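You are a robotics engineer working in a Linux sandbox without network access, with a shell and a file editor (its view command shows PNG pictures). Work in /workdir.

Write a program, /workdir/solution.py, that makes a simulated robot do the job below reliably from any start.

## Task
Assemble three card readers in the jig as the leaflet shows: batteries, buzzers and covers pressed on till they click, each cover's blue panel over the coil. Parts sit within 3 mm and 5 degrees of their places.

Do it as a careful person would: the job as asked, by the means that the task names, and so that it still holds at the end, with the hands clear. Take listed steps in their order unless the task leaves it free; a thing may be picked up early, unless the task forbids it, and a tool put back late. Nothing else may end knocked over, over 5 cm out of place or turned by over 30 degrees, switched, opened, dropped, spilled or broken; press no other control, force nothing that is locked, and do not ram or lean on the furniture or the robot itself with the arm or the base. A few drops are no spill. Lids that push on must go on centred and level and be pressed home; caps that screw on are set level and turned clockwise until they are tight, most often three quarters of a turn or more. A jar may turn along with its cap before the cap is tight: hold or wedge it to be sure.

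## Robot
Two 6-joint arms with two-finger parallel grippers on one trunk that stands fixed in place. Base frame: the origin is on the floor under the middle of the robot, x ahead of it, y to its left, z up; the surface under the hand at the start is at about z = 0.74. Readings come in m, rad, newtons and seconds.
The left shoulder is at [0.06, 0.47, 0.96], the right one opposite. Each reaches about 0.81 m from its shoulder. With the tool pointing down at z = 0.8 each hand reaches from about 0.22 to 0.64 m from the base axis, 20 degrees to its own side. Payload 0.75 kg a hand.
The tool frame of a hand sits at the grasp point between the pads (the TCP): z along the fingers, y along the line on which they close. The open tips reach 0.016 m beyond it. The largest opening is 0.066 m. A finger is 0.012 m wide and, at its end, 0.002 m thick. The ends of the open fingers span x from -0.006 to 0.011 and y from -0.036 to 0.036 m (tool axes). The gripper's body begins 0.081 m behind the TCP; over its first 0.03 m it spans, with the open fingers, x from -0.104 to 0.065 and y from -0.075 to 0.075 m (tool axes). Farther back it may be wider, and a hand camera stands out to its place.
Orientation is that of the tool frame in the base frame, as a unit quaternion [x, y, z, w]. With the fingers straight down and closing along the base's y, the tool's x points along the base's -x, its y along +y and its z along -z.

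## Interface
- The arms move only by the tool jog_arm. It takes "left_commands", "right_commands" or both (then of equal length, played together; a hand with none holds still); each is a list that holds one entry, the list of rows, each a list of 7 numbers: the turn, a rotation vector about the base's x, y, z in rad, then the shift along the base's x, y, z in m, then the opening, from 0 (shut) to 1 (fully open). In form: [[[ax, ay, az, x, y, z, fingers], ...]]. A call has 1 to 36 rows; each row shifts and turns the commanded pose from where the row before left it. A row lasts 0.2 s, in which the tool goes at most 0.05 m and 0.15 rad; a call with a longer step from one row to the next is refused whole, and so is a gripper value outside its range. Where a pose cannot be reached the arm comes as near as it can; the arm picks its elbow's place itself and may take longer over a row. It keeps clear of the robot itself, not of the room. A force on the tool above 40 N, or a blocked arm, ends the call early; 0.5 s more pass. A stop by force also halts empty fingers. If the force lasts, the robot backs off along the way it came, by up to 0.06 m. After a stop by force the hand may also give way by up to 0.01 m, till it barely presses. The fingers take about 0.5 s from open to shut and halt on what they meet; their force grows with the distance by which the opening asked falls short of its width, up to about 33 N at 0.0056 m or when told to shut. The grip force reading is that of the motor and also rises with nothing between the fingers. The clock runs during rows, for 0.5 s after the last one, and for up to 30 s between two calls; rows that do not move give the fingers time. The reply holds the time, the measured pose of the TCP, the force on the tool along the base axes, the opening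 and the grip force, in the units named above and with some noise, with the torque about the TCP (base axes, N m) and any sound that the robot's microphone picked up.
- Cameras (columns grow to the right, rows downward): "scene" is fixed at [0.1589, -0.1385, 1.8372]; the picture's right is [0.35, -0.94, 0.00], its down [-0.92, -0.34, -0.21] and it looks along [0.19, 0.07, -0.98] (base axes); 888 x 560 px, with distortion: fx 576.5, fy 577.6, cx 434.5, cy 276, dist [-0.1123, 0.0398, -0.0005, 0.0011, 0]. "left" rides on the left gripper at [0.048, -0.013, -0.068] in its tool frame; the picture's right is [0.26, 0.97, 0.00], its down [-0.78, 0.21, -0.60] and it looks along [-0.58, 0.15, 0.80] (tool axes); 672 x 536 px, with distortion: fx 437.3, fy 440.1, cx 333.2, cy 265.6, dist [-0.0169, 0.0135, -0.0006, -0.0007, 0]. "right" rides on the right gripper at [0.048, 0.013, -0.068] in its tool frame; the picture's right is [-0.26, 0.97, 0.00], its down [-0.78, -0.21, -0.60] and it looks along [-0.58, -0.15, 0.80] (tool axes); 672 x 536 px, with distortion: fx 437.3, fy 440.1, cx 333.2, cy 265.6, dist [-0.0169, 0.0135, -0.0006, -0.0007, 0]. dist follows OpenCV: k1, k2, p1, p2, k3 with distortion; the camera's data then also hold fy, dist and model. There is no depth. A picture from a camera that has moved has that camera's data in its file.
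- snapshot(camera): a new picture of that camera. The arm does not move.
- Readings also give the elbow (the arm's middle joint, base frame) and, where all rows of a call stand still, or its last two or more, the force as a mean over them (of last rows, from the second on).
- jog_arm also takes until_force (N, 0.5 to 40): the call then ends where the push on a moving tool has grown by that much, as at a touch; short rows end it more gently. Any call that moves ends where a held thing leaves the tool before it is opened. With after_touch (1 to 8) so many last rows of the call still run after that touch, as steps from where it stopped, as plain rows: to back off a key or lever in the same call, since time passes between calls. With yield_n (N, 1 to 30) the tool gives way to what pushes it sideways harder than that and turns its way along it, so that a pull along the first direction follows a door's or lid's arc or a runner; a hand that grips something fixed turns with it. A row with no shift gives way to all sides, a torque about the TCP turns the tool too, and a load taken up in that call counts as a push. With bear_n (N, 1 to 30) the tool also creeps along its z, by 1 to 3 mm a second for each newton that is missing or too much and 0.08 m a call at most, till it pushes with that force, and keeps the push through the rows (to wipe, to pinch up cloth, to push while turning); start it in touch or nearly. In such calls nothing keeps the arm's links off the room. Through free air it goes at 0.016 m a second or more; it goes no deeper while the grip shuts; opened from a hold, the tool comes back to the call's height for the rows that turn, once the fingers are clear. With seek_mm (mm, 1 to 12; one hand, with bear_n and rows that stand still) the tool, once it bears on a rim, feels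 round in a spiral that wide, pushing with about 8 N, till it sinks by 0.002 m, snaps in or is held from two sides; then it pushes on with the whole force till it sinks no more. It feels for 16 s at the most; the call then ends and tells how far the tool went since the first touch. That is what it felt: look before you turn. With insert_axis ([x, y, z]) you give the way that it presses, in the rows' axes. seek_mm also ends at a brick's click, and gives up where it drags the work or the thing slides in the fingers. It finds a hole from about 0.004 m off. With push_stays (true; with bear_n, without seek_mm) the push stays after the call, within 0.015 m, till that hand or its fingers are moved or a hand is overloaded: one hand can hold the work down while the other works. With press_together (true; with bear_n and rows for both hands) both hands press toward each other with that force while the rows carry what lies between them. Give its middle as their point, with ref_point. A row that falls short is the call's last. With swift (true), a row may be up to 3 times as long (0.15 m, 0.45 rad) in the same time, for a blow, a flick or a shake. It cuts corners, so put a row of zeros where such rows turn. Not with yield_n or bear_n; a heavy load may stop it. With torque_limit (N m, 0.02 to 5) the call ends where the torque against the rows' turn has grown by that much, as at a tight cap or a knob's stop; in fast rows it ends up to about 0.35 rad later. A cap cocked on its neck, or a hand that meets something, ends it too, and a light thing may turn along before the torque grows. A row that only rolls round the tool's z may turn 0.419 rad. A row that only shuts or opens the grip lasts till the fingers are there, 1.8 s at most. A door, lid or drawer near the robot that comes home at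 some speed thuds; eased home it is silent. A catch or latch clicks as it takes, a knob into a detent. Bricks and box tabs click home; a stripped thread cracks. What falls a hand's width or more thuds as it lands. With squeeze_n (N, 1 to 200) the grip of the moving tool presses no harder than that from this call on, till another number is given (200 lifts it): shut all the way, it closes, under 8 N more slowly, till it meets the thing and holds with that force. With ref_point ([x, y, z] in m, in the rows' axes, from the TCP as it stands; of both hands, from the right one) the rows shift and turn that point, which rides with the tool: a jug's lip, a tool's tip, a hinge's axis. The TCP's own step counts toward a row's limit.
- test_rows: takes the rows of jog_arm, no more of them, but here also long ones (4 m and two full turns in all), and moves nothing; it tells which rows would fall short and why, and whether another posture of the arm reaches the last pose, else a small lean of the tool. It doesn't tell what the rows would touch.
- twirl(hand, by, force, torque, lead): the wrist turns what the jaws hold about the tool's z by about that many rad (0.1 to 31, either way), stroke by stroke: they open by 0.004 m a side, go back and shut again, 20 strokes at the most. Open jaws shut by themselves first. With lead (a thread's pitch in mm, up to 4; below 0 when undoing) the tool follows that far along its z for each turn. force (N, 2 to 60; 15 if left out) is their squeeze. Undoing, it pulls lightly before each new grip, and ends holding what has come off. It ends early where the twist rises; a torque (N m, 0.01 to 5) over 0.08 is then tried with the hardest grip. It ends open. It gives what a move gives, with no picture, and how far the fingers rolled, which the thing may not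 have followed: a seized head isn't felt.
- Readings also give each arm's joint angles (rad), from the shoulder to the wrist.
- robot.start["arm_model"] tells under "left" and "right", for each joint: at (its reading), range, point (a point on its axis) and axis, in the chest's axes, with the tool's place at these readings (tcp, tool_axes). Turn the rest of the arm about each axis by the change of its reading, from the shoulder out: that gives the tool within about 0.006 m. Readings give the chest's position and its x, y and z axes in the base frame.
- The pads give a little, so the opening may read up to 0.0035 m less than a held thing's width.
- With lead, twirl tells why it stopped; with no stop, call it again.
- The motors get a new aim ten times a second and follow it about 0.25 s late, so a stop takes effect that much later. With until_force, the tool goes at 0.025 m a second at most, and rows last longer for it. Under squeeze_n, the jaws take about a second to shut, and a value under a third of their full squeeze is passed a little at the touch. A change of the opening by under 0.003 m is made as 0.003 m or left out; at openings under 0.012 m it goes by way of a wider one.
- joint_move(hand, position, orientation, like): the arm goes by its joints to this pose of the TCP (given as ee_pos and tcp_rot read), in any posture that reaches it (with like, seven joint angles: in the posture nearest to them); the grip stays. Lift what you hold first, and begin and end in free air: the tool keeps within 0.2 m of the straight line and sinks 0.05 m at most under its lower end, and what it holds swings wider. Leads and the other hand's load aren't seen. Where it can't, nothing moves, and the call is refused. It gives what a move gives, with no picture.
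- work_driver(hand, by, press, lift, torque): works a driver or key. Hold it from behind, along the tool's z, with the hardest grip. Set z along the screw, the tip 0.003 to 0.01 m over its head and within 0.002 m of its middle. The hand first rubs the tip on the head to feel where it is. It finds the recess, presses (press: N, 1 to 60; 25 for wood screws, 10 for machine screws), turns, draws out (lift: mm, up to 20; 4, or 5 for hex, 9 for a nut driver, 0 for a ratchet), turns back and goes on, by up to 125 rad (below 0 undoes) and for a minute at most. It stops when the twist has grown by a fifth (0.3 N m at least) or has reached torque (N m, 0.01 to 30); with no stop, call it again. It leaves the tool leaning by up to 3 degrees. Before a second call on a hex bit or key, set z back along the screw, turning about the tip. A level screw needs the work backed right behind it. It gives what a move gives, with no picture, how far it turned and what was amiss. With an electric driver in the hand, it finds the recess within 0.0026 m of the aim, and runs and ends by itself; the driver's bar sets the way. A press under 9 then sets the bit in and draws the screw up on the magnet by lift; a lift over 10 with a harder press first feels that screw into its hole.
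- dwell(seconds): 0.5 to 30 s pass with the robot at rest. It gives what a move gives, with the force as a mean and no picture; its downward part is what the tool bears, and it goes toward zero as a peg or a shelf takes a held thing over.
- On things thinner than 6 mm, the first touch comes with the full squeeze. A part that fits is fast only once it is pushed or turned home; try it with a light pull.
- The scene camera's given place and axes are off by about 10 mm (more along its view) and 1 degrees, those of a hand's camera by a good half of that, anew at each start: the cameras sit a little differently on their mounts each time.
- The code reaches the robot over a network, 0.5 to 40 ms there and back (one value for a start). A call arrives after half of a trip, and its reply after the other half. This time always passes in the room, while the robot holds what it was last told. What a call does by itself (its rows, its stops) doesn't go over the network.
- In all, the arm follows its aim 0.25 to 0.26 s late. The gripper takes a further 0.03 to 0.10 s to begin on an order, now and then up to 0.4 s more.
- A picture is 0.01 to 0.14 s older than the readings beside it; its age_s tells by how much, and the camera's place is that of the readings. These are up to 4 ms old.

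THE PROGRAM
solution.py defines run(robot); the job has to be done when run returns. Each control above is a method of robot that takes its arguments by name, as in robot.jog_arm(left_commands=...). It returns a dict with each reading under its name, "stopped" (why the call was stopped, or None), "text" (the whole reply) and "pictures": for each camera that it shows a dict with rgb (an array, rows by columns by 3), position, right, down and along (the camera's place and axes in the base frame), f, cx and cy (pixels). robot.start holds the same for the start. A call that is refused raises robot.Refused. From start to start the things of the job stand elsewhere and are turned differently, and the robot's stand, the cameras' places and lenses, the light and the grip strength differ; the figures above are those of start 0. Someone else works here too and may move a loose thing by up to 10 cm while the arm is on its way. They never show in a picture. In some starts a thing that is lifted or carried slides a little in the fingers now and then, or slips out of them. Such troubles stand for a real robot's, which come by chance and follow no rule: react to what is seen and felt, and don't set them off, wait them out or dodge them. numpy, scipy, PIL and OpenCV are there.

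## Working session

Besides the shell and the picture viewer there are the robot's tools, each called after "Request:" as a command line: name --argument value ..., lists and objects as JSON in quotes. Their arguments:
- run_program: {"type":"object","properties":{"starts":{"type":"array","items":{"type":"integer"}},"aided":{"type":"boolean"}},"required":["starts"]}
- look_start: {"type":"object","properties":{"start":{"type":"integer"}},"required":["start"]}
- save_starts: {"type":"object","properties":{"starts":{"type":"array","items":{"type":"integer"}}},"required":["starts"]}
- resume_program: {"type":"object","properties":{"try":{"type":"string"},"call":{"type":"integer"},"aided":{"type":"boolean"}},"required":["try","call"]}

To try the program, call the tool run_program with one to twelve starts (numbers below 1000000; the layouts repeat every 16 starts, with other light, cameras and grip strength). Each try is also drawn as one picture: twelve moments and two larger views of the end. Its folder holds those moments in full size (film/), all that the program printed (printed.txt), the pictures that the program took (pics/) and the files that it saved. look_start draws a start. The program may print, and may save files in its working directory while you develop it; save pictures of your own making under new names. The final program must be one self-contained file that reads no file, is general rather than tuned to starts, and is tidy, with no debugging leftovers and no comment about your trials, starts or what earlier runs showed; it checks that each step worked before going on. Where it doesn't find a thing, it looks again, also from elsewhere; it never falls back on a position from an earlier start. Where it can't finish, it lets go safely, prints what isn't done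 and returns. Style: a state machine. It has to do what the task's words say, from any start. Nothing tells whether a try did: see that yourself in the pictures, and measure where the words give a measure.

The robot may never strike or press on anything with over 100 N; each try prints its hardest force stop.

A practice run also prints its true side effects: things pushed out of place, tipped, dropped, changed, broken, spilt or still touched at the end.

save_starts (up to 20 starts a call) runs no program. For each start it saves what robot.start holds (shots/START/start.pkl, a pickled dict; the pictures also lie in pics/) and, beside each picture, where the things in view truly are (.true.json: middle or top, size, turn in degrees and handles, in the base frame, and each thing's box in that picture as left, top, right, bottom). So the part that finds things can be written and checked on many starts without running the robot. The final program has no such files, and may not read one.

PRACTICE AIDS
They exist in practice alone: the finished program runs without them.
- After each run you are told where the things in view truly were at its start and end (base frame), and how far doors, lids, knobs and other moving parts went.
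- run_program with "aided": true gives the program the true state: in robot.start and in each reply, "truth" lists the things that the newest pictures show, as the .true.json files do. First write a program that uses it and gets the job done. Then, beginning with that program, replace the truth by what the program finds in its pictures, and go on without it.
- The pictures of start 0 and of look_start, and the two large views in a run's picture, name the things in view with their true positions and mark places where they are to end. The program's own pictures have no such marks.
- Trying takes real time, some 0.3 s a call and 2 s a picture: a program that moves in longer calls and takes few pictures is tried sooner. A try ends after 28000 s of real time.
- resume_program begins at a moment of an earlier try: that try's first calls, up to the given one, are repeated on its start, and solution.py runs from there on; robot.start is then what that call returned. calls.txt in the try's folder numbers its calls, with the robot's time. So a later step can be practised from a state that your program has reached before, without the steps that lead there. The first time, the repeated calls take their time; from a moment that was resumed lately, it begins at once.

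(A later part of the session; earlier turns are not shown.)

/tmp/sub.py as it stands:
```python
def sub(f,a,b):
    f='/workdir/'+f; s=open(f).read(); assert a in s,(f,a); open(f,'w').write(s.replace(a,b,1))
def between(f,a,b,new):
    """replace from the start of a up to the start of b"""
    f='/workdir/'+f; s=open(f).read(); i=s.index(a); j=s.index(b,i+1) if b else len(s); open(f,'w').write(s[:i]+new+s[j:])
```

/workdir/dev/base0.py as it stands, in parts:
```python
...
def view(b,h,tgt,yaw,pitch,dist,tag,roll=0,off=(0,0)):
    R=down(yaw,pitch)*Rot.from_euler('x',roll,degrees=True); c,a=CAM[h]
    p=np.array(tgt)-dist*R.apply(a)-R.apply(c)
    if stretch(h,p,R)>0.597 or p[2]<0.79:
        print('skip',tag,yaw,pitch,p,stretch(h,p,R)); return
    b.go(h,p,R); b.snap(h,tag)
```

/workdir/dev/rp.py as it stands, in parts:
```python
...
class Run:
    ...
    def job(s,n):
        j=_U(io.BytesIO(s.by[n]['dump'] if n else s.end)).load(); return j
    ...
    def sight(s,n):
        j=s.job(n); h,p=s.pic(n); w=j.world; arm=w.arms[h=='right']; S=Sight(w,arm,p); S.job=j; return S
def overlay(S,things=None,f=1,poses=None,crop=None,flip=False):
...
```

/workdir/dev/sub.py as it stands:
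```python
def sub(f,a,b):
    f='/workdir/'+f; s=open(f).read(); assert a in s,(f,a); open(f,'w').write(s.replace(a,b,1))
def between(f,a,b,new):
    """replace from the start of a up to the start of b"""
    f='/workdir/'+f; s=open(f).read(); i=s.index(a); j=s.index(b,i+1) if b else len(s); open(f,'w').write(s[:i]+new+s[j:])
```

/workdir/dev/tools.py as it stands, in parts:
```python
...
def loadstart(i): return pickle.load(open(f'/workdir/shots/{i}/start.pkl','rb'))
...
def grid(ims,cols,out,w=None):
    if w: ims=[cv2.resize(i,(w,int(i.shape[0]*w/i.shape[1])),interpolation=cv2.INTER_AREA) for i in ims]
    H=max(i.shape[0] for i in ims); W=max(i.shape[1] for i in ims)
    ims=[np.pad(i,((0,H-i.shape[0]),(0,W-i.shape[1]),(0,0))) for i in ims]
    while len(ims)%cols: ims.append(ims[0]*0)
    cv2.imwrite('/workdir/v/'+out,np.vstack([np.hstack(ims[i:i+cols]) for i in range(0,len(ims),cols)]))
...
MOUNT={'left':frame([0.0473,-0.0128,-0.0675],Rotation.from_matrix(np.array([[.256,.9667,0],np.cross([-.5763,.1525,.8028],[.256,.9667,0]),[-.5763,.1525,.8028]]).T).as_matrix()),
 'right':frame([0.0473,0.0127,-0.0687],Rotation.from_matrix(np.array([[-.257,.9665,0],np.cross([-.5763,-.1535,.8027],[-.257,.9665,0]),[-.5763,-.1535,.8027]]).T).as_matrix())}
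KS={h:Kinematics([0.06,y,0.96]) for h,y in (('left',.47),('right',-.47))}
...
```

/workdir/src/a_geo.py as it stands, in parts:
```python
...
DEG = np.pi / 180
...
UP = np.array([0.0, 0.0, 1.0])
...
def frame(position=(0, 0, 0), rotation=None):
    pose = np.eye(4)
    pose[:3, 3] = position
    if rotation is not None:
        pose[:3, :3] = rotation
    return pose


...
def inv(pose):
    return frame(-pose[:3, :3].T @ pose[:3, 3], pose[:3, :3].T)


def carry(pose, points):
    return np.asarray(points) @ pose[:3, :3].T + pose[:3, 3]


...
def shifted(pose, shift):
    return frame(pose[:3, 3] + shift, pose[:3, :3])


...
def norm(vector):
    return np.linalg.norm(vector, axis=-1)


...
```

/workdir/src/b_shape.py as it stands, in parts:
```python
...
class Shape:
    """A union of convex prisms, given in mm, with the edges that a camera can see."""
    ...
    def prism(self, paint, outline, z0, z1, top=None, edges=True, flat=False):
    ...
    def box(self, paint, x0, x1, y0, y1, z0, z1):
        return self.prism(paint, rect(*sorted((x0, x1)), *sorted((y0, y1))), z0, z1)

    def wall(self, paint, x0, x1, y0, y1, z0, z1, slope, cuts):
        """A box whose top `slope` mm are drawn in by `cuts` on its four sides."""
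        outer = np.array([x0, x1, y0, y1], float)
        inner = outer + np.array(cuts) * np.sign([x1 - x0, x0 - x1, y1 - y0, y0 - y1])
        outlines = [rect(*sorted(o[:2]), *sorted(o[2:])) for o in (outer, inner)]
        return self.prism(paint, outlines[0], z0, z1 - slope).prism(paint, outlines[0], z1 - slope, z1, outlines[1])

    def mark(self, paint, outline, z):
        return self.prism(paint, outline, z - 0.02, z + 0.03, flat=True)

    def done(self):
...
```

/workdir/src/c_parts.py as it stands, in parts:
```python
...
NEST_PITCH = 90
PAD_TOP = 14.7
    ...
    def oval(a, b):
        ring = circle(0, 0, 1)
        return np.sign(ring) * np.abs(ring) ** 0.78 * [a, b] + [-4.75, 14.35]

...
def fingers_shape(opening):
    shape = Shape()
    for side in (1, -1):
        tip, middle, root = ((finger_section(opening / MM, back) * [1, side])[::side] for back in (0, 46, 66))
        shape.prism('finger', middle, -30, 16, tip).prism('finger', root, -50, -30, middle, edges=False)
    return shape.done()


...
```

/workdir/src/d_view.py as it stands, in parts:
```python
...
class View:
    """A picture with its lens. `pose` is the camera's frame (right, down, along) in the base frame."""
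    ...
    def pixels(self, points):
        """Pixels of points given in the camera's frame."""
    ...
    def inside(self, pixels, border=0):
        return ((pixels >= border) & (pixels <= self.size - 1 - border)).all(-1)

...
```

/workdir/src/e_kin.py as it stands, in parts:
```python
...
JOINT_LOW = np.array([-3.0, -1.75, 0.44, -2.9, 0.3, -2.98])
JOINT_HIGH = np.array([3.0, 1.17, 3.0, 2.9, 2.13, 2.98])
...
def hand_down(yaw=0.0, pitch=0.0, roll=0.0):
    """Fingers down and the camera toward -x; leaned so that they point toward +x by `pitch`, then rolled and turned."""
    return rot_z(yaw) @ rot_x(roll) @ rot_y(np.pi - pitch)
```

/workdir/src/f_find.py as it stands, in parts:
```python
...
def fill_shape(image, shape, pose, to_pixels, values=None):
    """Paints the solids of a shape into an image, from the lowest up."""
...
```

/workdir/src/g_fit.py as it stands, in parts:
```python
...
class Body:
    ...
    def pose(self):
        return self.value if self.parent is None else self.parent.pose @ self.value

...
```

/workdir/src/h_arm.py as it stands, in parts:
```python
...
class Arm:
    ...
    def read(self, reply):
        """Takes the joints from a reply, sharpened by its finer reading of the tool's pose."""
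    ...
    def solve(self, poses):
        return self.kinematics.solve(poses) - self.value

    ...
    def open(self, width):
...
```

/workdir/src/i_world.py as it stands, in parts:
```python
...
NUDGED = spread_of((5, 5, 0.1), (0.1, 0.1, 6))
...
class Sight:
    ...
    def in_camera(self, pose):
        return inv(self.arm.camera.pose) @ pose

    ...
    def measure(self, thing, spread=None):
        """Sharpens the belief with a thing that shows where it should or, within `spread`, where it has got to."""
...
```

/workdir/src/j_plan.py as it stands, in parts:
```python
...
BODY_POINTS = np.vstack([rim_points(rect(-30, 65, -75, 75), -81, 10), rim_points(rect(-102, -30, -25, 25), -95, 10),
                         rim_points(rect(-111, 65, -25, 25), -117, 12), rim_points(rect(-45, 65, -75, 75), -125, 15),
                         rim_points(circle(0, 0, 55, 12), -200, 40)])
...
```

View /workdir/v/a.png

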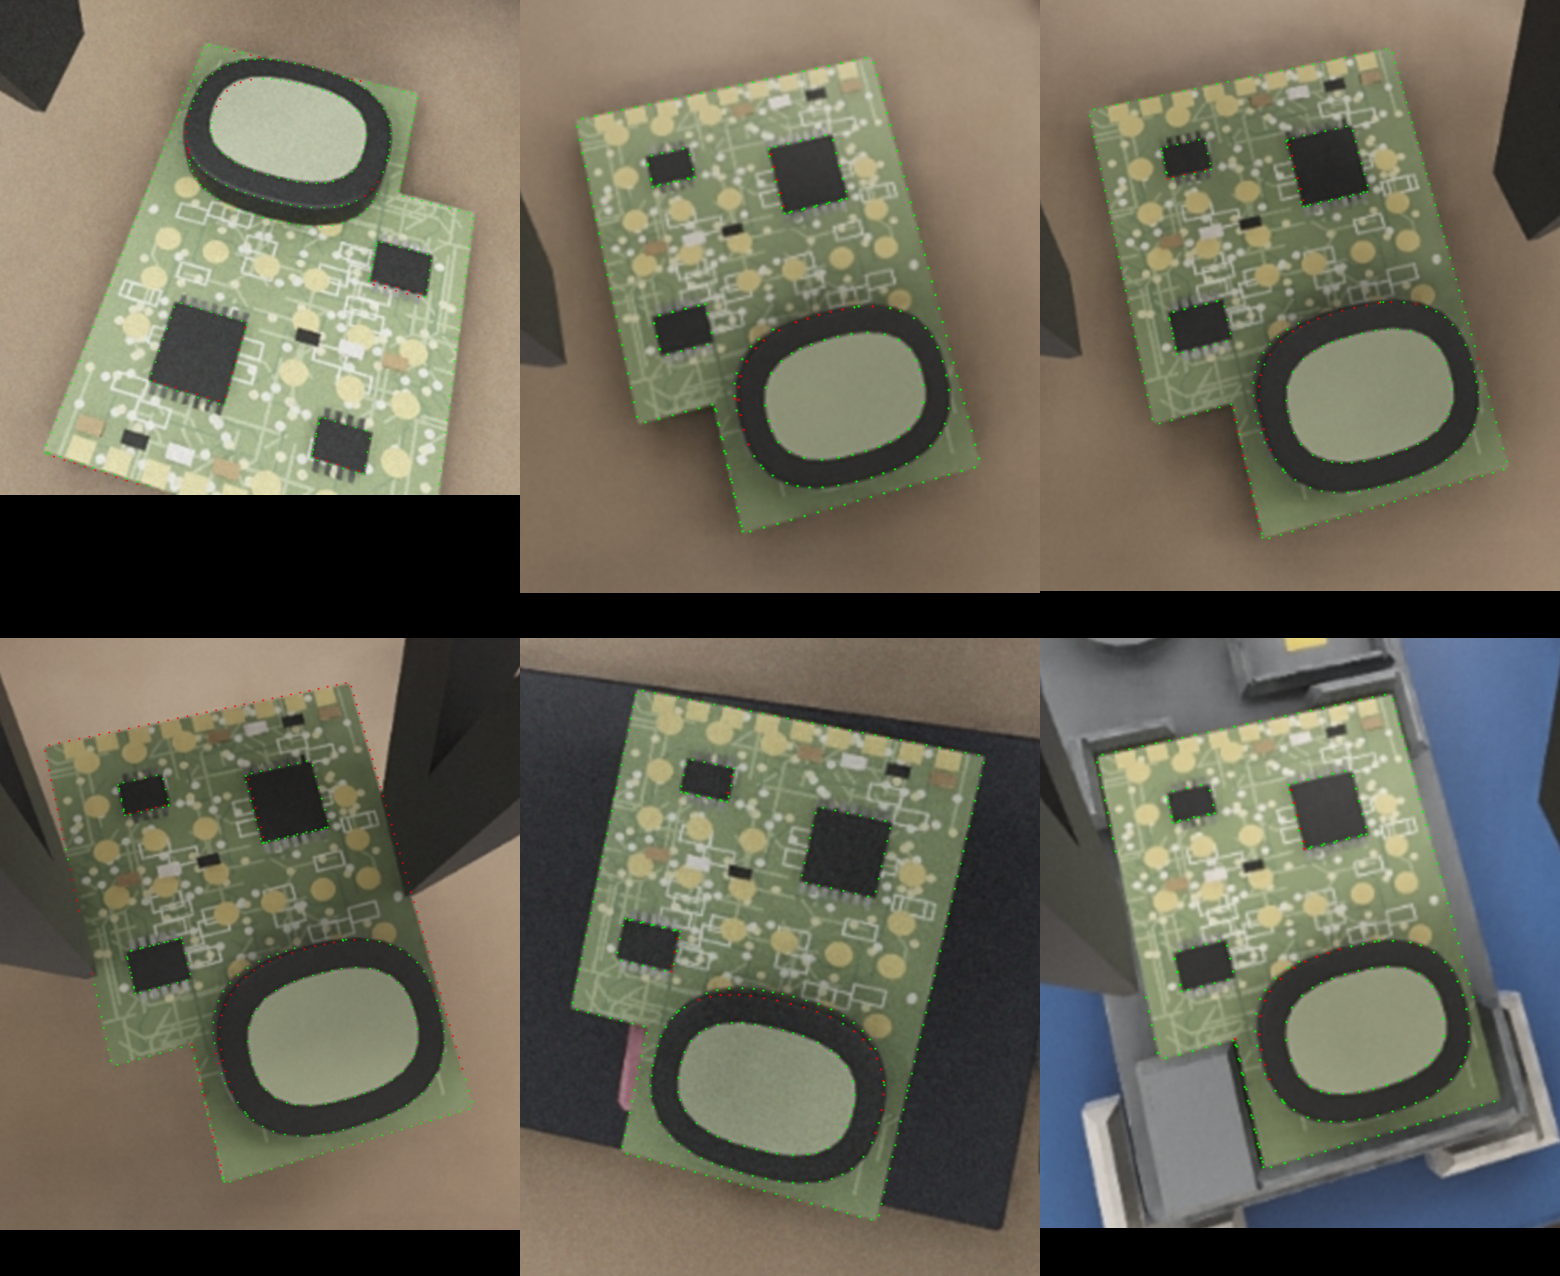

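```bash
cd /workdir && python3 - <<'E'
exec(open('dev/sub.py').read())
between('src/c_parts.py',"    shape = Shape().box('green', -21, 21, -28, 12","\n\ndef battery_shape",'''    shape = Shape().box('green', -21, 21, -28, 12, 0, 4.1).box('green', -21, 11.05, 12, 28, 0, 4.1)
    shape.prism('black', oval(13.35, 10.25), 4.1, 10).mark('pale', oval(10.15, 7.1), 10)
    shape.box('black', -12.2, -3.45, -18.4, -9.5, 4.1, 5.9).box('black', 9.5, 16.45, -0.5, 4.5, 4.1, 5.4)
    return shape.box('black', 7.2, 12.9, -20.9, -16.9, 4.1, 5.5).done()
''')
between('src/c_parts.py',"PAD_TOP = 14.7","\n\ndef chassis_shape",'''PAD_TOP = 17


def jig_shape():
    shape = Shape().wall('blue', -135, 135, -75, 75, 0, 12, 1, (1, 1, 1, 1))
    for x in (-NEST_PITCH, 0, NEST_PITCH):
        shape.box('white', x - 20, x + 20, -46, 46, 12, PAD_TOP)
        shape.wall('yellow', x - 5, x + 5, -61.9, -49.9, 12, 23, 2.5, (1.5,) * 4)
        for a in (-1, 1):
            for b in (-1, 1):
                shape.wall('white', x + a * 27.6, x + a * 32.6, b * 40, b * 61.6, 12, 23, 2.8, (1.7,) * 4)
                shape.wall('white', x + a * 14, x + a * 32.6, b * 56.6, b * 61.6, 12, 23, 2.8, (1.7,) * 4)
    return shape.done()
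''')
E
python3 - <<'E'
exec(open('/workdir/dev/rp.py').read())
C=[]
for nm in ('007_start1','007_start8'):
    R=Run(nm)
    for n in R.snaps:
        j=R.job(n); h=R.by[n]['args']['camera']; arm=j.world.arms[h=='right']; cam=arm.camera.pose
        for k,t in enumerate(j.world.things):
            if t.kind=='board' and t.loose:
                p=carry(inv(cam),t.middle); d=cam[:3,3]-t.middle
                if p[2]>0 and abs(p[0])<0.6*p[2] and abs(p[1])<0.45*p[2]: C.append((norm(d[:2])/norm(d)**2,nm,n,k))
C.sort(reverse=True); ims=[]
for _,nm,n,k in C[:6]:
    S=Run(nm).sight(n); b=S.world.things[k]; b.value=shifted(b.value,-0.0017*UP); print(n,S.measure(b,NUDGED),b.pose[:3,3])
    px=S.view.pixels(carry(S.in_camera(b.pose),np.vstack(b.shape.corners))); lo=np.maximum(px.min(0)-25,0); hi=px.max(0)+25
    ims.append(overlay(S,[b],f=5,crop=(*lo,*hi),flip=True))
grid(ims,3,'a.png',520)
E
```

```text
130 True [0.363 0.227 0.752]
198 True [0.359 0.303 0.752]
102 True [0.314 0.296 0.752]
139 True [0.311 0.216 0.752]
102 True [0.311 0.216 0.752]
114 False [0.314 0.296 0.752]
```

View /workdir/v/a.png

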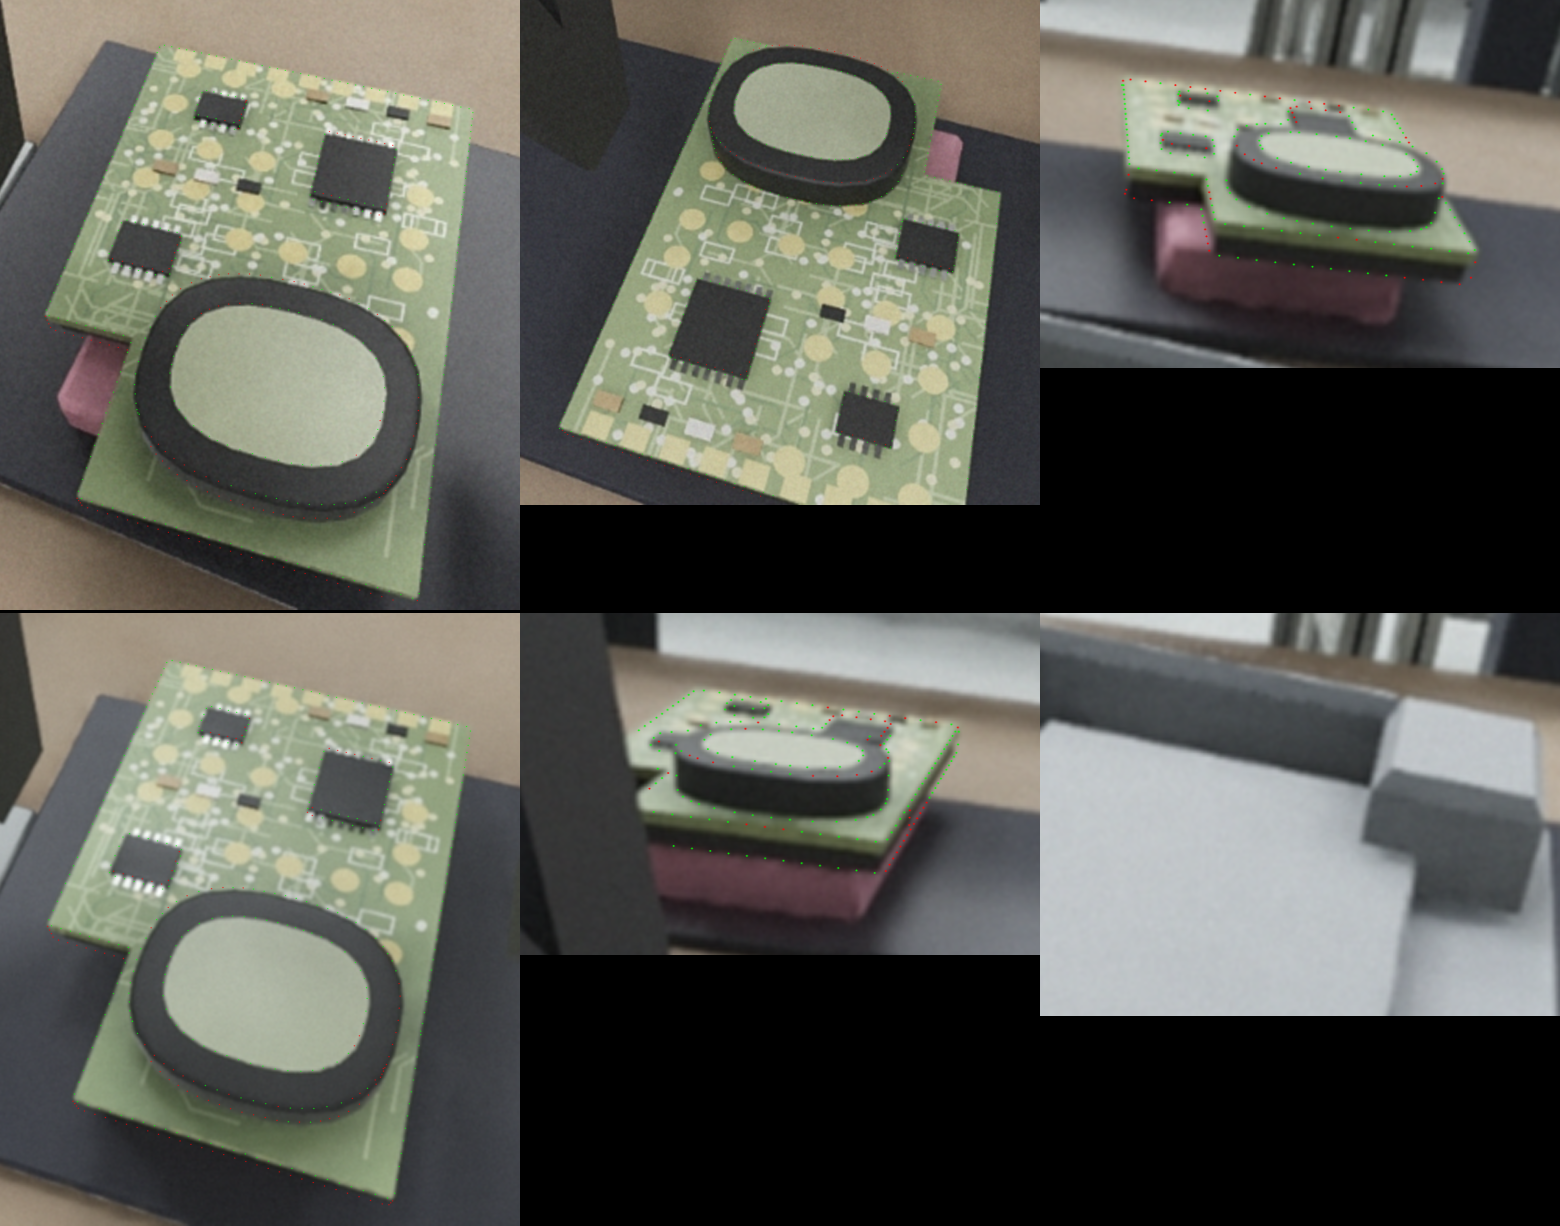

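```bash
cd /workdir && python3 - <<'E'
exec(open('dev/sub.py').read())
between('src/c_parts.py',"    shape = Shape().box('green', -21, 21, -28, 12","\n\ndef battery_shape",'''    shape = Shape()
    for paint, z0, z1 in (('black', 0, 2.6), ('green', 2.6, 4.4)):
        shape.box(paint, -21, 21, -28, 12, z0, z1).box(paint, -21, 11.05, 12, 28, z0, z1)
    shape.prism('black', oval(13.35, 10.25), 4.4, 10.3).mark('pale', oval(10.15, 7.1), 10.3)
    shape.box('black', -12.2, -3.45, -18.4, -9.5, 4.4, 6.2).box('black', 9.5, 16.45, -0.5, 4.5, 4.4, 5.7)
    return shape.box('black', 7.2, 12.9, -20.9, -16.9, 4.4, 5.8).done()
''')
E
cat > dev/l1.py <<'E'
exec(open('/workdir/dev/rp.py').read())
st=loadstart(0); v=View(st['pictures']['left']); tic=inv(MOUNT['left'])
m=fill_shape(np.zeros(v.rgb.shape[:2],np.uint8),fingers_shape(0.066),tic,v.pixels); m=cv2.dilate(m,np.ones((25,25),np.uint8))
X,Y=np.meshgrid(np.arange(0.17,0.78,0.01),np.arange(-0.06,0.66,0.01)); P=np.dstack([X,Y,np.full_like(X,0.75)])
need=(X>0.205)&(X<0.735)&(Y>-0.02)&(Y<0.6)&~((X>0.6)&(Y<0.15))
def cover(T):
    c=T@MOUNT['left']; p=carry(inv(c),P); px=v.pixels(p); ok=v.inside(px,5)&(p[...,2]>0.05)&(norm(p)<0.43)
    ii=np.clip(px.astype(int),0,v.size-1); ok&=m[ii[...,1],ii[...,0]]==0
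    return cv2.erode(ok.astype(np.uint8),np.ones((5,5),np.uint8),borderValue=1)>0
C={}
for x in np.arange(0.22,0.45,0.035):
  for y in np.arange(0.06,0.6,0.04):
    for z in (0.95,1.0):
      for pitch in (-24,-12,0,12):
        for yaw in (-60,-30,0,30,60):
            T=frame([x,y,z],hand_down(yaw*DEG,pitch*DEG)); q=KS['left'].solve(T)
            if ((q>JOINT_LOW+.1)&(q<JOINT_HIGH-.1)).all() and carry(T,BODY_POINTS)[:,0].max()<0.55: C[(round(x,2),round(y,2),z,pitch,yaw)]=cover(T)&need
cnt=np.zeros(X.shape); K=list(C); A=np.array([C[k] for k in K]).reshape(len(K),-1).astype(np.float32)
for i in range(12):
    w=(0.15**cnt*need).ravel(); k=K[np.argmax(A@w)]; cnt+=C[k]; print(k,'once %.3f twice %.3f'%((cnt[need]>0).mean(),(cnt[need]>1).mean()))
cv2.imwrite('/workdir/v/a.png',np.hstack([cv2.resize(m*255,None,fx=.6,fy=.6)[:288],cv2.resize((np.minimum(cnt,4)*60).astype(np.uint8),None,fx=4,fy=4,interpolation=0)]))
E
python3 dev/l1.py
```

```text
(np.float64(0.4), np.float64(0.26), 1.0, -24, 0) once 0.267 twice 0.000
(np.float64(0.32), np.float64(0.06), 1.0, -24, 0) once 0.497 twice 0.016
(np.float64(0.4), np.float64(0.46), 1.0, -24, 0) once 0.685 twice 0.058
(np.float64(0.26), np.float64(0.34), 1.0, -24, -30) once 0.759 twice 0.198
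(np.float64(0.43), np.float64(0.46), 0.95, 0, 0) once 0.809 twice 0.302
(np.float64(0.36), np.float64(0.1), 1.0, -24, 0) once 0.843 twice 0.487
(np.float64(0.43), np.float64(0.26), 0.95, 0, 0) once 0.886 twice 0.560
(np.float64(0.22), np.float64(0.06), 1.0, -24, -60) once 0.907 twice 0.616
(np.float64(0.43), np.float64(0.14), 0.95, 12, -60) once 0.923 twice 0.663
(np.float64(0.29), np.float64(0.38), 1.0, -24, 60) once 0.927 twice 0.762
(np.float64(0.43), np.float64(0.54), 0.95, 0, 0) once 0.934 twice 0.806
(np.float64(0.43), np.float64(0.34), 0.95, 0, 0) once 0.938 twice 0.852
```

```bash
cd /workdir; ls; wc -l src/*.py dev/*.py; cat build.py
```

```text
build.py
dev
pics
pl
runs
shots
solution.py
src
start0
v
    99 src/a_geo.py
   123 src/b_shape.py
    90 src/c_parts.py
   137 src/d_view.py
    58 src/e_kin.py
   132 src/f_find.py
   191 src/g_fit.py
   153 src/h_arm.py
   201 src/i_world.py
   286 src/j_plan.py
   260 src/k_job.py
    39 dev/base0.py
    28 dev/base1.py
     8 dev/c1.py
    34 dev/c2.py
    13 dev/col.py
    16 dev/d1.py
    26 dev/e1.py
    27 dev/e2.py
    20 dev/e3.py
    33 dev/e4.py
    26 dev/e5.py
    13 dev/f1.py
    25 dev/f2.py
    39 dev/f3.py
    44 dev/f4.py
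    23 dev/f5.py
    30 dev/f6.py
     7 dev/j1.py
    55 dev/j2.py
     7 dev/j3.py
    12 dev/k1.py
    17 dev/k2.py
     8 dev/k3.py
    18 dev/k4.py
    32 dev/k5.py
    10 dev/k6.py
     6 dev/k7.py
    18 dev/kin0.py
    21 dev/l1.py
     6 dev/m1.py
     8 dev/m2.py
    19 dev/m3.py
    55 dev/m4.py
     9 dev/mont.py
     6 dev/n1.py
    15 dev/n2.py
     9 dev/n3.py
     7 dev/n4.py
    29 dev/n5.py
    32 dev/p1.py
    69 dev/rec.py
    61 dev/rp.py
     5 dev/sub.py
     7 dev/t1.py
   109 dev/tools.py
    25 dev/w1.py
    26 dev/x1.py
    32 dev/x2.py
    13 dev/x3.py
  2927 total
import glob,sys,re
src=''.join(open(f).read() for f in sorted(glob.glob('/workdir/src/*.py')))
if 'final' not in sys.argv:
    job=src[src.index('    # States'):]
    names=[n for n in re.findall(r'    def (\w+)\(self\):',job)]
    src+='\nSTATES_DEV=%r\n'%names+open('/workdir/dev/rec.py').read()
    for a in sys.argv[1:]: src+='\n'+open(a).read()
open('/workdir/solution.py','w').write(src)
compile(src,'s','exec'); print('built',len(src.splitlines()),'lines')
```

```bash
cd /workdir; cat src/a_geo.py src/b_shape.py src/c_parts.py
```

```text
import cv2
import numpy as np
from scipy.spatial.transform import Rotation

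MM = 0.001
DEG = np.pi / 180
TABLE_Z = 0.74
UP = np.array([0.0, 0.0, 1.0])


# ---------------------------------------------------------------- geometry

def spin(vector):
    return cv2.Rodrigues(np.array(vector, float))[0]


def rot_x(angle):
    return spin([angle, 0, 0])


def rot_y(angle):
    return spin([0, angle, 0])


def rot_z(angle):
    return spin([0, 0, angle])


def turn_of(matrix):
    return Rotation.from_matrix(matrix[:3, :3]).as_rotvec()


def frame(position=(0, 0, 0), rotation=None):
    pose = np.eye(4)
    pose[:3, 3] = position
    if rotation is not None:
        pose[:3, :3] = rotation
    return pose


def adjoint(pose):
    """Takes a small step (shift, turn) from the pose's own frame to its parent's."""
    rotation = pose[:3, :3]
    return np.block([[rotation, np.cross(pose[:3, 3], rotation.T).T], [np.zeros((3, 3)), rotation]])


def inv(pose):
    return frame(-pose[:3, :3].T @ pose[:3, 3], pose[:3, :3].T)


def carry(pose, points):
    return np.asarray(points) @ pose[:3, :3].T + pose[:3, 3]


def step(six):
    return frame(six[:3], spin(six[3:]))


def six_of(pose):
    return np.r_[pose[:3, 3], turn_of(pose)]


def pose_error(pose, goal):
    """The shift and the turn, in the parent's axes, that take a pose to a goal."""
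    return np.r_[goal[:3, 3] - pose[:3, 3], turn_of(goal[:3, :3] @ pose[:3, :3].T)]


def shifted(pose, shift):
    return frame(pose[:3, 3] + shift, pose[:3, :3])


def levelled(pose):
    return frame(pose[:3, 3], rot_z(yaw_of(pose)))


def spread_of(shift, turn):
    """Six standard deviations from millimetres and degrees, each given as one number or three."""
    return np.r_[np.broadcast_to(shift, 3) * MM, np.broadcast_to(turn, 3) * DEG]


def yaw_of(pose):
    return np.arctan2(pose[1, 0] - pose[0, 1], pose[0, 0] + pose[1, 1])


def tilt_of(pose):
    return np.arccos(np.clip(pose[2, 2], -1, 1))


def wrap(angle, period=2 * np.pi):
    return (angle + period / 2) % period - period / 2


def norm(vector):
    return np.linalg.norm(vector, axis=-1)


def unit(vector):
    return vector / np.maximum(norm(vector), 1e-12)[..., None]


# ------------------------------------------------------------------ shapes

PAINTS = {
    'table': (170, 142, 118), 'grey': (152, 152, 158), 'gold': (175, 140, 60), 'white': (225, 222, 220),
    'navy': (62, 80, 135), 'blue': (72, 115, 180), 'sky': (115, 175, 222), 'yellow': (215, 190, 45),
    'green': (155, 170, 110), 'pale': (185, 192, 165), 'black': (48, 46, 48), 'finger': (48, 46, 46),
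    'mat': (48, 45, 58), 'shade': (120, 120, 126),
}
PAINT_INDEX = {name: i for i, name in enumerate(PAINTS)}
PAINT_RGB = np.array(list(PAINTS.values()), float)


def rect(x0, x1, y0, y1):
    return np.array([[x0, y0], [x1, y0], [x1, y1], [x0, y1]], float)


def rounded(x0, x1, y0, y1, radius, steps=4):
    centres = rect(x0 + radius, x1 - radius, y0 + radius, y1 - radius)
    angles = np.pi * (1 + np.arange(4)[:, None] / 2 + np.linspace(0, 0.5, steps + 1))
    return (centres[:, None] + radius * np.stack([np.cos(angles), np.sin(angles)], -1)).reshape(-1, 2)


def circle(x, y, radius, steps=24):
    angles = np.arange(steps) * 2 * np.pi / steps
    return np.c_[x + radius * np.cos(angles), y + radius * np.sin(angles)]


class Shape:
    """A union of convex prisms, given in mm, with the edges that a camera can see."""

    def __init__(self):
        self.planes, self.paints, self.edges, self.sides, self.corners = [], [], [], [], []

    def prism(self, paint, outline, z0, z1, top=None, edges=True, flat=False):
        count = len(outline)
        low = np.c_[outline, np.full(count, z0)] * MM
        high = np.c_[outline if top is None else top, np.full(count, z1)] * MM
        low_next, high_next = np.roll(low, -1, 0), np.roll(high, -1, 0)
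        walls = unit(np.cross(low_next - low + high_next - high, high - low))
        self.planes.append(np.vstack([np.c_[walls, (walls * low).sum(1)], [*UP, z1 * MM], [*-UP, -z0 * MM]]))
        self.paints.append(PAINT_INDEX[paint])
        self.corners.append(np.vstack([low, high]))
        if edges:
            ups = np.tile(UP, (count, 1))
            self.edges.append(np.stack([high, high_next], 1))
            self.sides.append(np.stack([walls, ups], 1))
            if not flat:
                self.edges += [np.stack([low, low_next], 1), np.stack([low, high], 1)]
                self.sides += [np.stack([walls, -ups], 1), np.stack([walls, np.roll(walls, 1, 0)], 1)]
        return self

    def box(self, paint, x0, x1, y0, y1, z0, z1):
        return self.prism(paint, rect(*sorted((x0, x1)), *sorted((y0, y1))), z0, z1)

    def wall(self, paint, x0, x1, y0, y1, z0, z1, slope, cuts):
        """A box whose top `slope` mm are drawn in by `cuts` on its four sides."""
        outer = np.array([x0, x1, y0, y1], float)
        inner = outer + np.array(cuts) * np.sign([x1 - x0, x0 - x1, y1 - y0, y0 - y1])
        outlines = [rect(*sorted(o[:2]), *sorted(o[2:])) for o in (outer, inner)]
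        return self.prism(paint, outlines[0], z0, z1 - slope).prism(paint, outlines[0], z1 - slope, z1, outlines[1])

    def mark(self, paint, outline, z):
        return self.prism(paint, outline, z - 0.02, z + 0.03, flat=True)

    def done(self):
        self.starts = np.cumsum([0] + [len(p) for p in self.planes[:-1]])
        self.solid_of = np.repeat(np.arange(len(self.planes)), [len(p) for p in self.planes])
        self.planes = np.vstack(self.planes).astype(np.float32)
        self.paints = np.array(self.paints)
        self.edges, self.sides = np.vstack(self.edges), np.vstack(self.sides)
        corners = np.vstack(self.corners)
        self.low, self.high = corners.min(0), corners.max(0)
        self.middle, self.radius = (self.low + self.high) / 2, norm(self.high - self.low) / 2
        return self

    def distance(self, points, enough=0.02):
        """The least distance of some points from the shape, below zero inside it; never too great."""
        outside = norm(points - np.clip(points, self.low, self.high))
        near = points[outside < enough]
        if len(near) == 0:
            return outside.min()
        heights = self.planes[:, :3] @ near.T - self.planes[:, 3:]
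        return min(np.maximum.reduceat(heights, self.starts).min(), enough)

    def cast(self, origin, rays):
        """Depth, paint and normal of the first hit of each ray; the depth is infinite at a miss."""
        depth, paint, normal = np.full(len(rays), np.inf), np.zeros(len(rays), int), np.zeros((len(rays), 3))
        with np.errstate(divide='ignore', invalid='ignore'):
            a, b = (self.low - origin) / rays, (self.high - origin) / rays
            near = np.flatnonzero(np.minimum(a, b).max(1) <= np.maximum(a, b).min(1))
            if len(near) == 0:
                return depth, paint, normal
            rate = self.planes[:, :3] @ rays[near].T.astype(np.float32)
            reach = (self.planes[:, 3] - self.planes[:, :3] @ origin).astype(np.float32)[:, None] / rate
        entering = np.where(rate < 0, reach, np.float32(-9))
        leaving = np.where(rate >= 0, reach, np.float32(9))
        ends = np.r_[self.starts[1:], len(self.planes)]
        enter = np.array([entering[a:b].max(0) for a, b in zip(self.starts, ends)])
        leave = np.array([leaving[a:b].min(0) for a, b in zip(self.starts, ends)])
        enter[~((enter <= leave) & (leave > 0))] = np.inf
        solid = enter.argmin(0)
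        entering[self.solid_of[:, None] != solid] = -99
        depth[near] = np.maximum(enter.min(0), 0)
        paint[near] = self.paints[solid]
        normal[near] = self.planes[entering.argmax(0), :3]
        return depth, paint, normal

    def outline(self, eye, spacing):
        """Edge numbers and fractions along them of points on the creases and silhouettes seen from `eye`."""
        facing = np.einsum('esk,ek->es', self.sides, eye - self.edges.mean(1)) > 0
        crease = (self.sides[:, 0] * self.sides[:, 1]).sum(1) < np.cos(25 * DEG)
        shown = np.flatnonzero((facing[:, 0] != facing[:, 1]) | (facing.all(1) & crease))
        lengths = norm(self.edges[shown, 1] - self.edges[shown, 0])
        counts = np.diff(np.floor(np.r_[0, np.cumsum(lengths)] / spacing)).astype(int)
        edge = np.repeat(shown, counts)
        rank = np.arange(len(edge)) - np.repeat(np.cumsum(counts) - counts, counts)
        return edge, (rank + 0.5) / np.repeat(counts, counts)

    def along(self, edge, fraction):
        start, span = self.edges[edge, 0], self.edges[edge, 1] - self.edges[edge, 0]
        return start + fraction[:, None] * span, unit(span)


# Part frames: x to the right, y toward the coil end, z up from the underside; mm.

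NEST_PITCH = 90
PAD_TOP = 17


def jig_shape():
    shape = Shape().wall('blue', -135, 135, -75, 75, 0, 12, 1, (1, 1, 1, 1))
    for x in (-NEST_PITCH, 0, NEST_PITCH):
        shape.box('white', x - 20, x + 20, -46, 46, 12, PAD_TOP)
        shape.wall('yellow', x - 5, x + 5, -61.9, -49.9, 12, 23, 2.5, (1.5,) * 4)
        for a in (-1, 1):
            for b in (-1, 1):
                shape.wall('white', x + a * 27.6, x + a * 32.6, b * 40, b * 61.6, 12, 23, 2.8, (1.7,) * 4)
                shape.wall('white', x + a * 14, x + a * 32.6, b * 56.6, b * 61.6, 12, 23, 2.8, (1.7,) * 4)
    return shape.done()


def chassis_shape():
    shape, rim = Shape(), rounded(-27, 27, -56, 56, 4)
    shape.prism('grey', np.vstack([[[-27, -49], [27, -49]], rim[10:]]), 0.3, 8.9)
    shape.prism('grey', np.vstack([rim[:5], [[-6.1, -56], [-6.1, -49], [-27, -49]]]), 0.3, 8.9)
    shape.prism('grey', np.vstack([rim[5:10], [[27, -49], [6.1, -49], [6.1, -56]]]), 0.3, 8.9)
    shape.box('grey', -15.85, 15.85, -1.85, 45.9, 8.9, 11.9)
    tall, low = (8.9, 18, 1.7, (0.95,) * 4), (8.9, 13.9, 1.5, (0.72,) * 4)
    shape.wall('grey', -24.4, 24.4, 50.65, 53.4, *tall).wall('grey', -24.4, -21.65, 38, 53.4, *tall)
    shape.wall('grey', 11.65, 24.4, 34.65, 53.4, *tall)
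    for k in (-1, 1):
        shape.wall('grey', k * 21.65, k * 24.4, -9.4, 2.85, *tall).wall('grey', k * 10.1, k * 24.4, -9.4, -6.65, *tall)
        shape.wall('grey', -12.5 + k * 9.6, -12.5 + k * 11.7, -48.8, -11.4, *low)
        shape.wall('grey', -24.2, -0.8, -30.1 + k * 16.6, -30.1 + k * 18.7, *low)
        shape.wall('grey', k * 12.15, k * 24.4, -53.4, -50.4, 8.9, 14.4, 1.5, (0.9,) * 4)
        shape.mark('gold', rect(-15.5, -9.5, -32.1 + k * 11, -28.1 + k * 11), 8.9)
    shape.prism('grey', circle(12.5, -32.05, 10.85), 8.9, 14.1).mark('shade', circle(12.5, -32.05, 8.4), 14.1)
    return shape.done()


def board_shape():
    def oval(a, b):
        ring = circle(0, 0, 1)
        return np.sign(ring) * np.abs(ring) ** 0.78 * [a, b] + [-4.75, 14.35]

    shape = Shape()
    for paint, z0, z1 in (('black', 0, 2.6), ('green', 2.6, 4.4)):
        shape.box(paint, -21, 21, -28, 12, z0, z1).box(paint, -21, 11.05, 12, 28, z0, z1)
    shape.prism('black', oval(13.35, 10.25), 4.4, 10.3).mark('pale', oval(10.15, 7.1), 10.3)
    shape.box('black', -12.2, -3.45, -18.4, -9.5, 4.4, 6.2).box('black', 9.5, 16.45, -0.5, 4.5, 4.4, 5.7)
    return shape.box('black', 7.2, 12.9, -20.9, -16.9, 4.4, 5.8).done()


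def battery_shape():
    body = rect(-9, 9, -16, 16)
    shape = Shape().prism('sky', rect(-7.8, 7.8, -14.8, 14.8), 0, 2, body).prism('sky', body, 2, 14)
    return shape.prism('sky', body, 14, 15, rect(-8.3, 8.3, -15.3, 15.3)).done()


def buzzer_shape():
    shape = Shape().prism('black', circle(0, 0, 7, 32), 0, 1.5, circle(0, 0, 8, 32))
    return shape.prism('black', circle(0, 0, 8, 32), 1.5, 14).mark('gold', circle(0, 0, 1.7, 12), 14).done()


def cover_shape():
    shape = Shape().prism('white', rounded(-27, 27, -56, 56, 4), 0.2, 21)
    shape.mark('navy', rounded(-21.9, 21.9, 11.35, 51.2, 3.9), 21)
    for y in (-26, -30, -34, -38):
        shape.mark('black', rect(6.05, 19.05, y - 0.6, y + 0.6), 21)
    return shape.done()


def leaflet_shape():
    return Shape().prism('white', rect(-210, 210, -60, -55), 0.5, 295, rect(-210, 210, 19, 24)).done()


def finger_section(opening, back):
    """The outline of one finger, `back` mm behind its tip, in the tool's frame."""
    return rect(-1.53 - 0.36 * back, 8.5 + 0.2 * back, opening / 2 + 0.1 * back, opening / 2 + 1.67 + 0.43 * back)


def fingers_shape(opening):
    shape = Shape()
    for side in (1, -1):
        tip, middle, root = ((finger_section(opening / MM, back) * [1, side])[::side] for back in (0, 46, 66))
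        shape.prism('finger', middle, -30, 16, tip).prism('finger', root, -50, -30, middle, edges=False)
    return shape.done()


SHAPES = {'jig': jig_shape(), 'leaflet': leaflet_shape(), 'chassis': chassis_shape(), 'board': board_shape(),
          'battery': battery_shape(), 'buzzer': buzzer_shape(), 'cover': cover_shape()}
```

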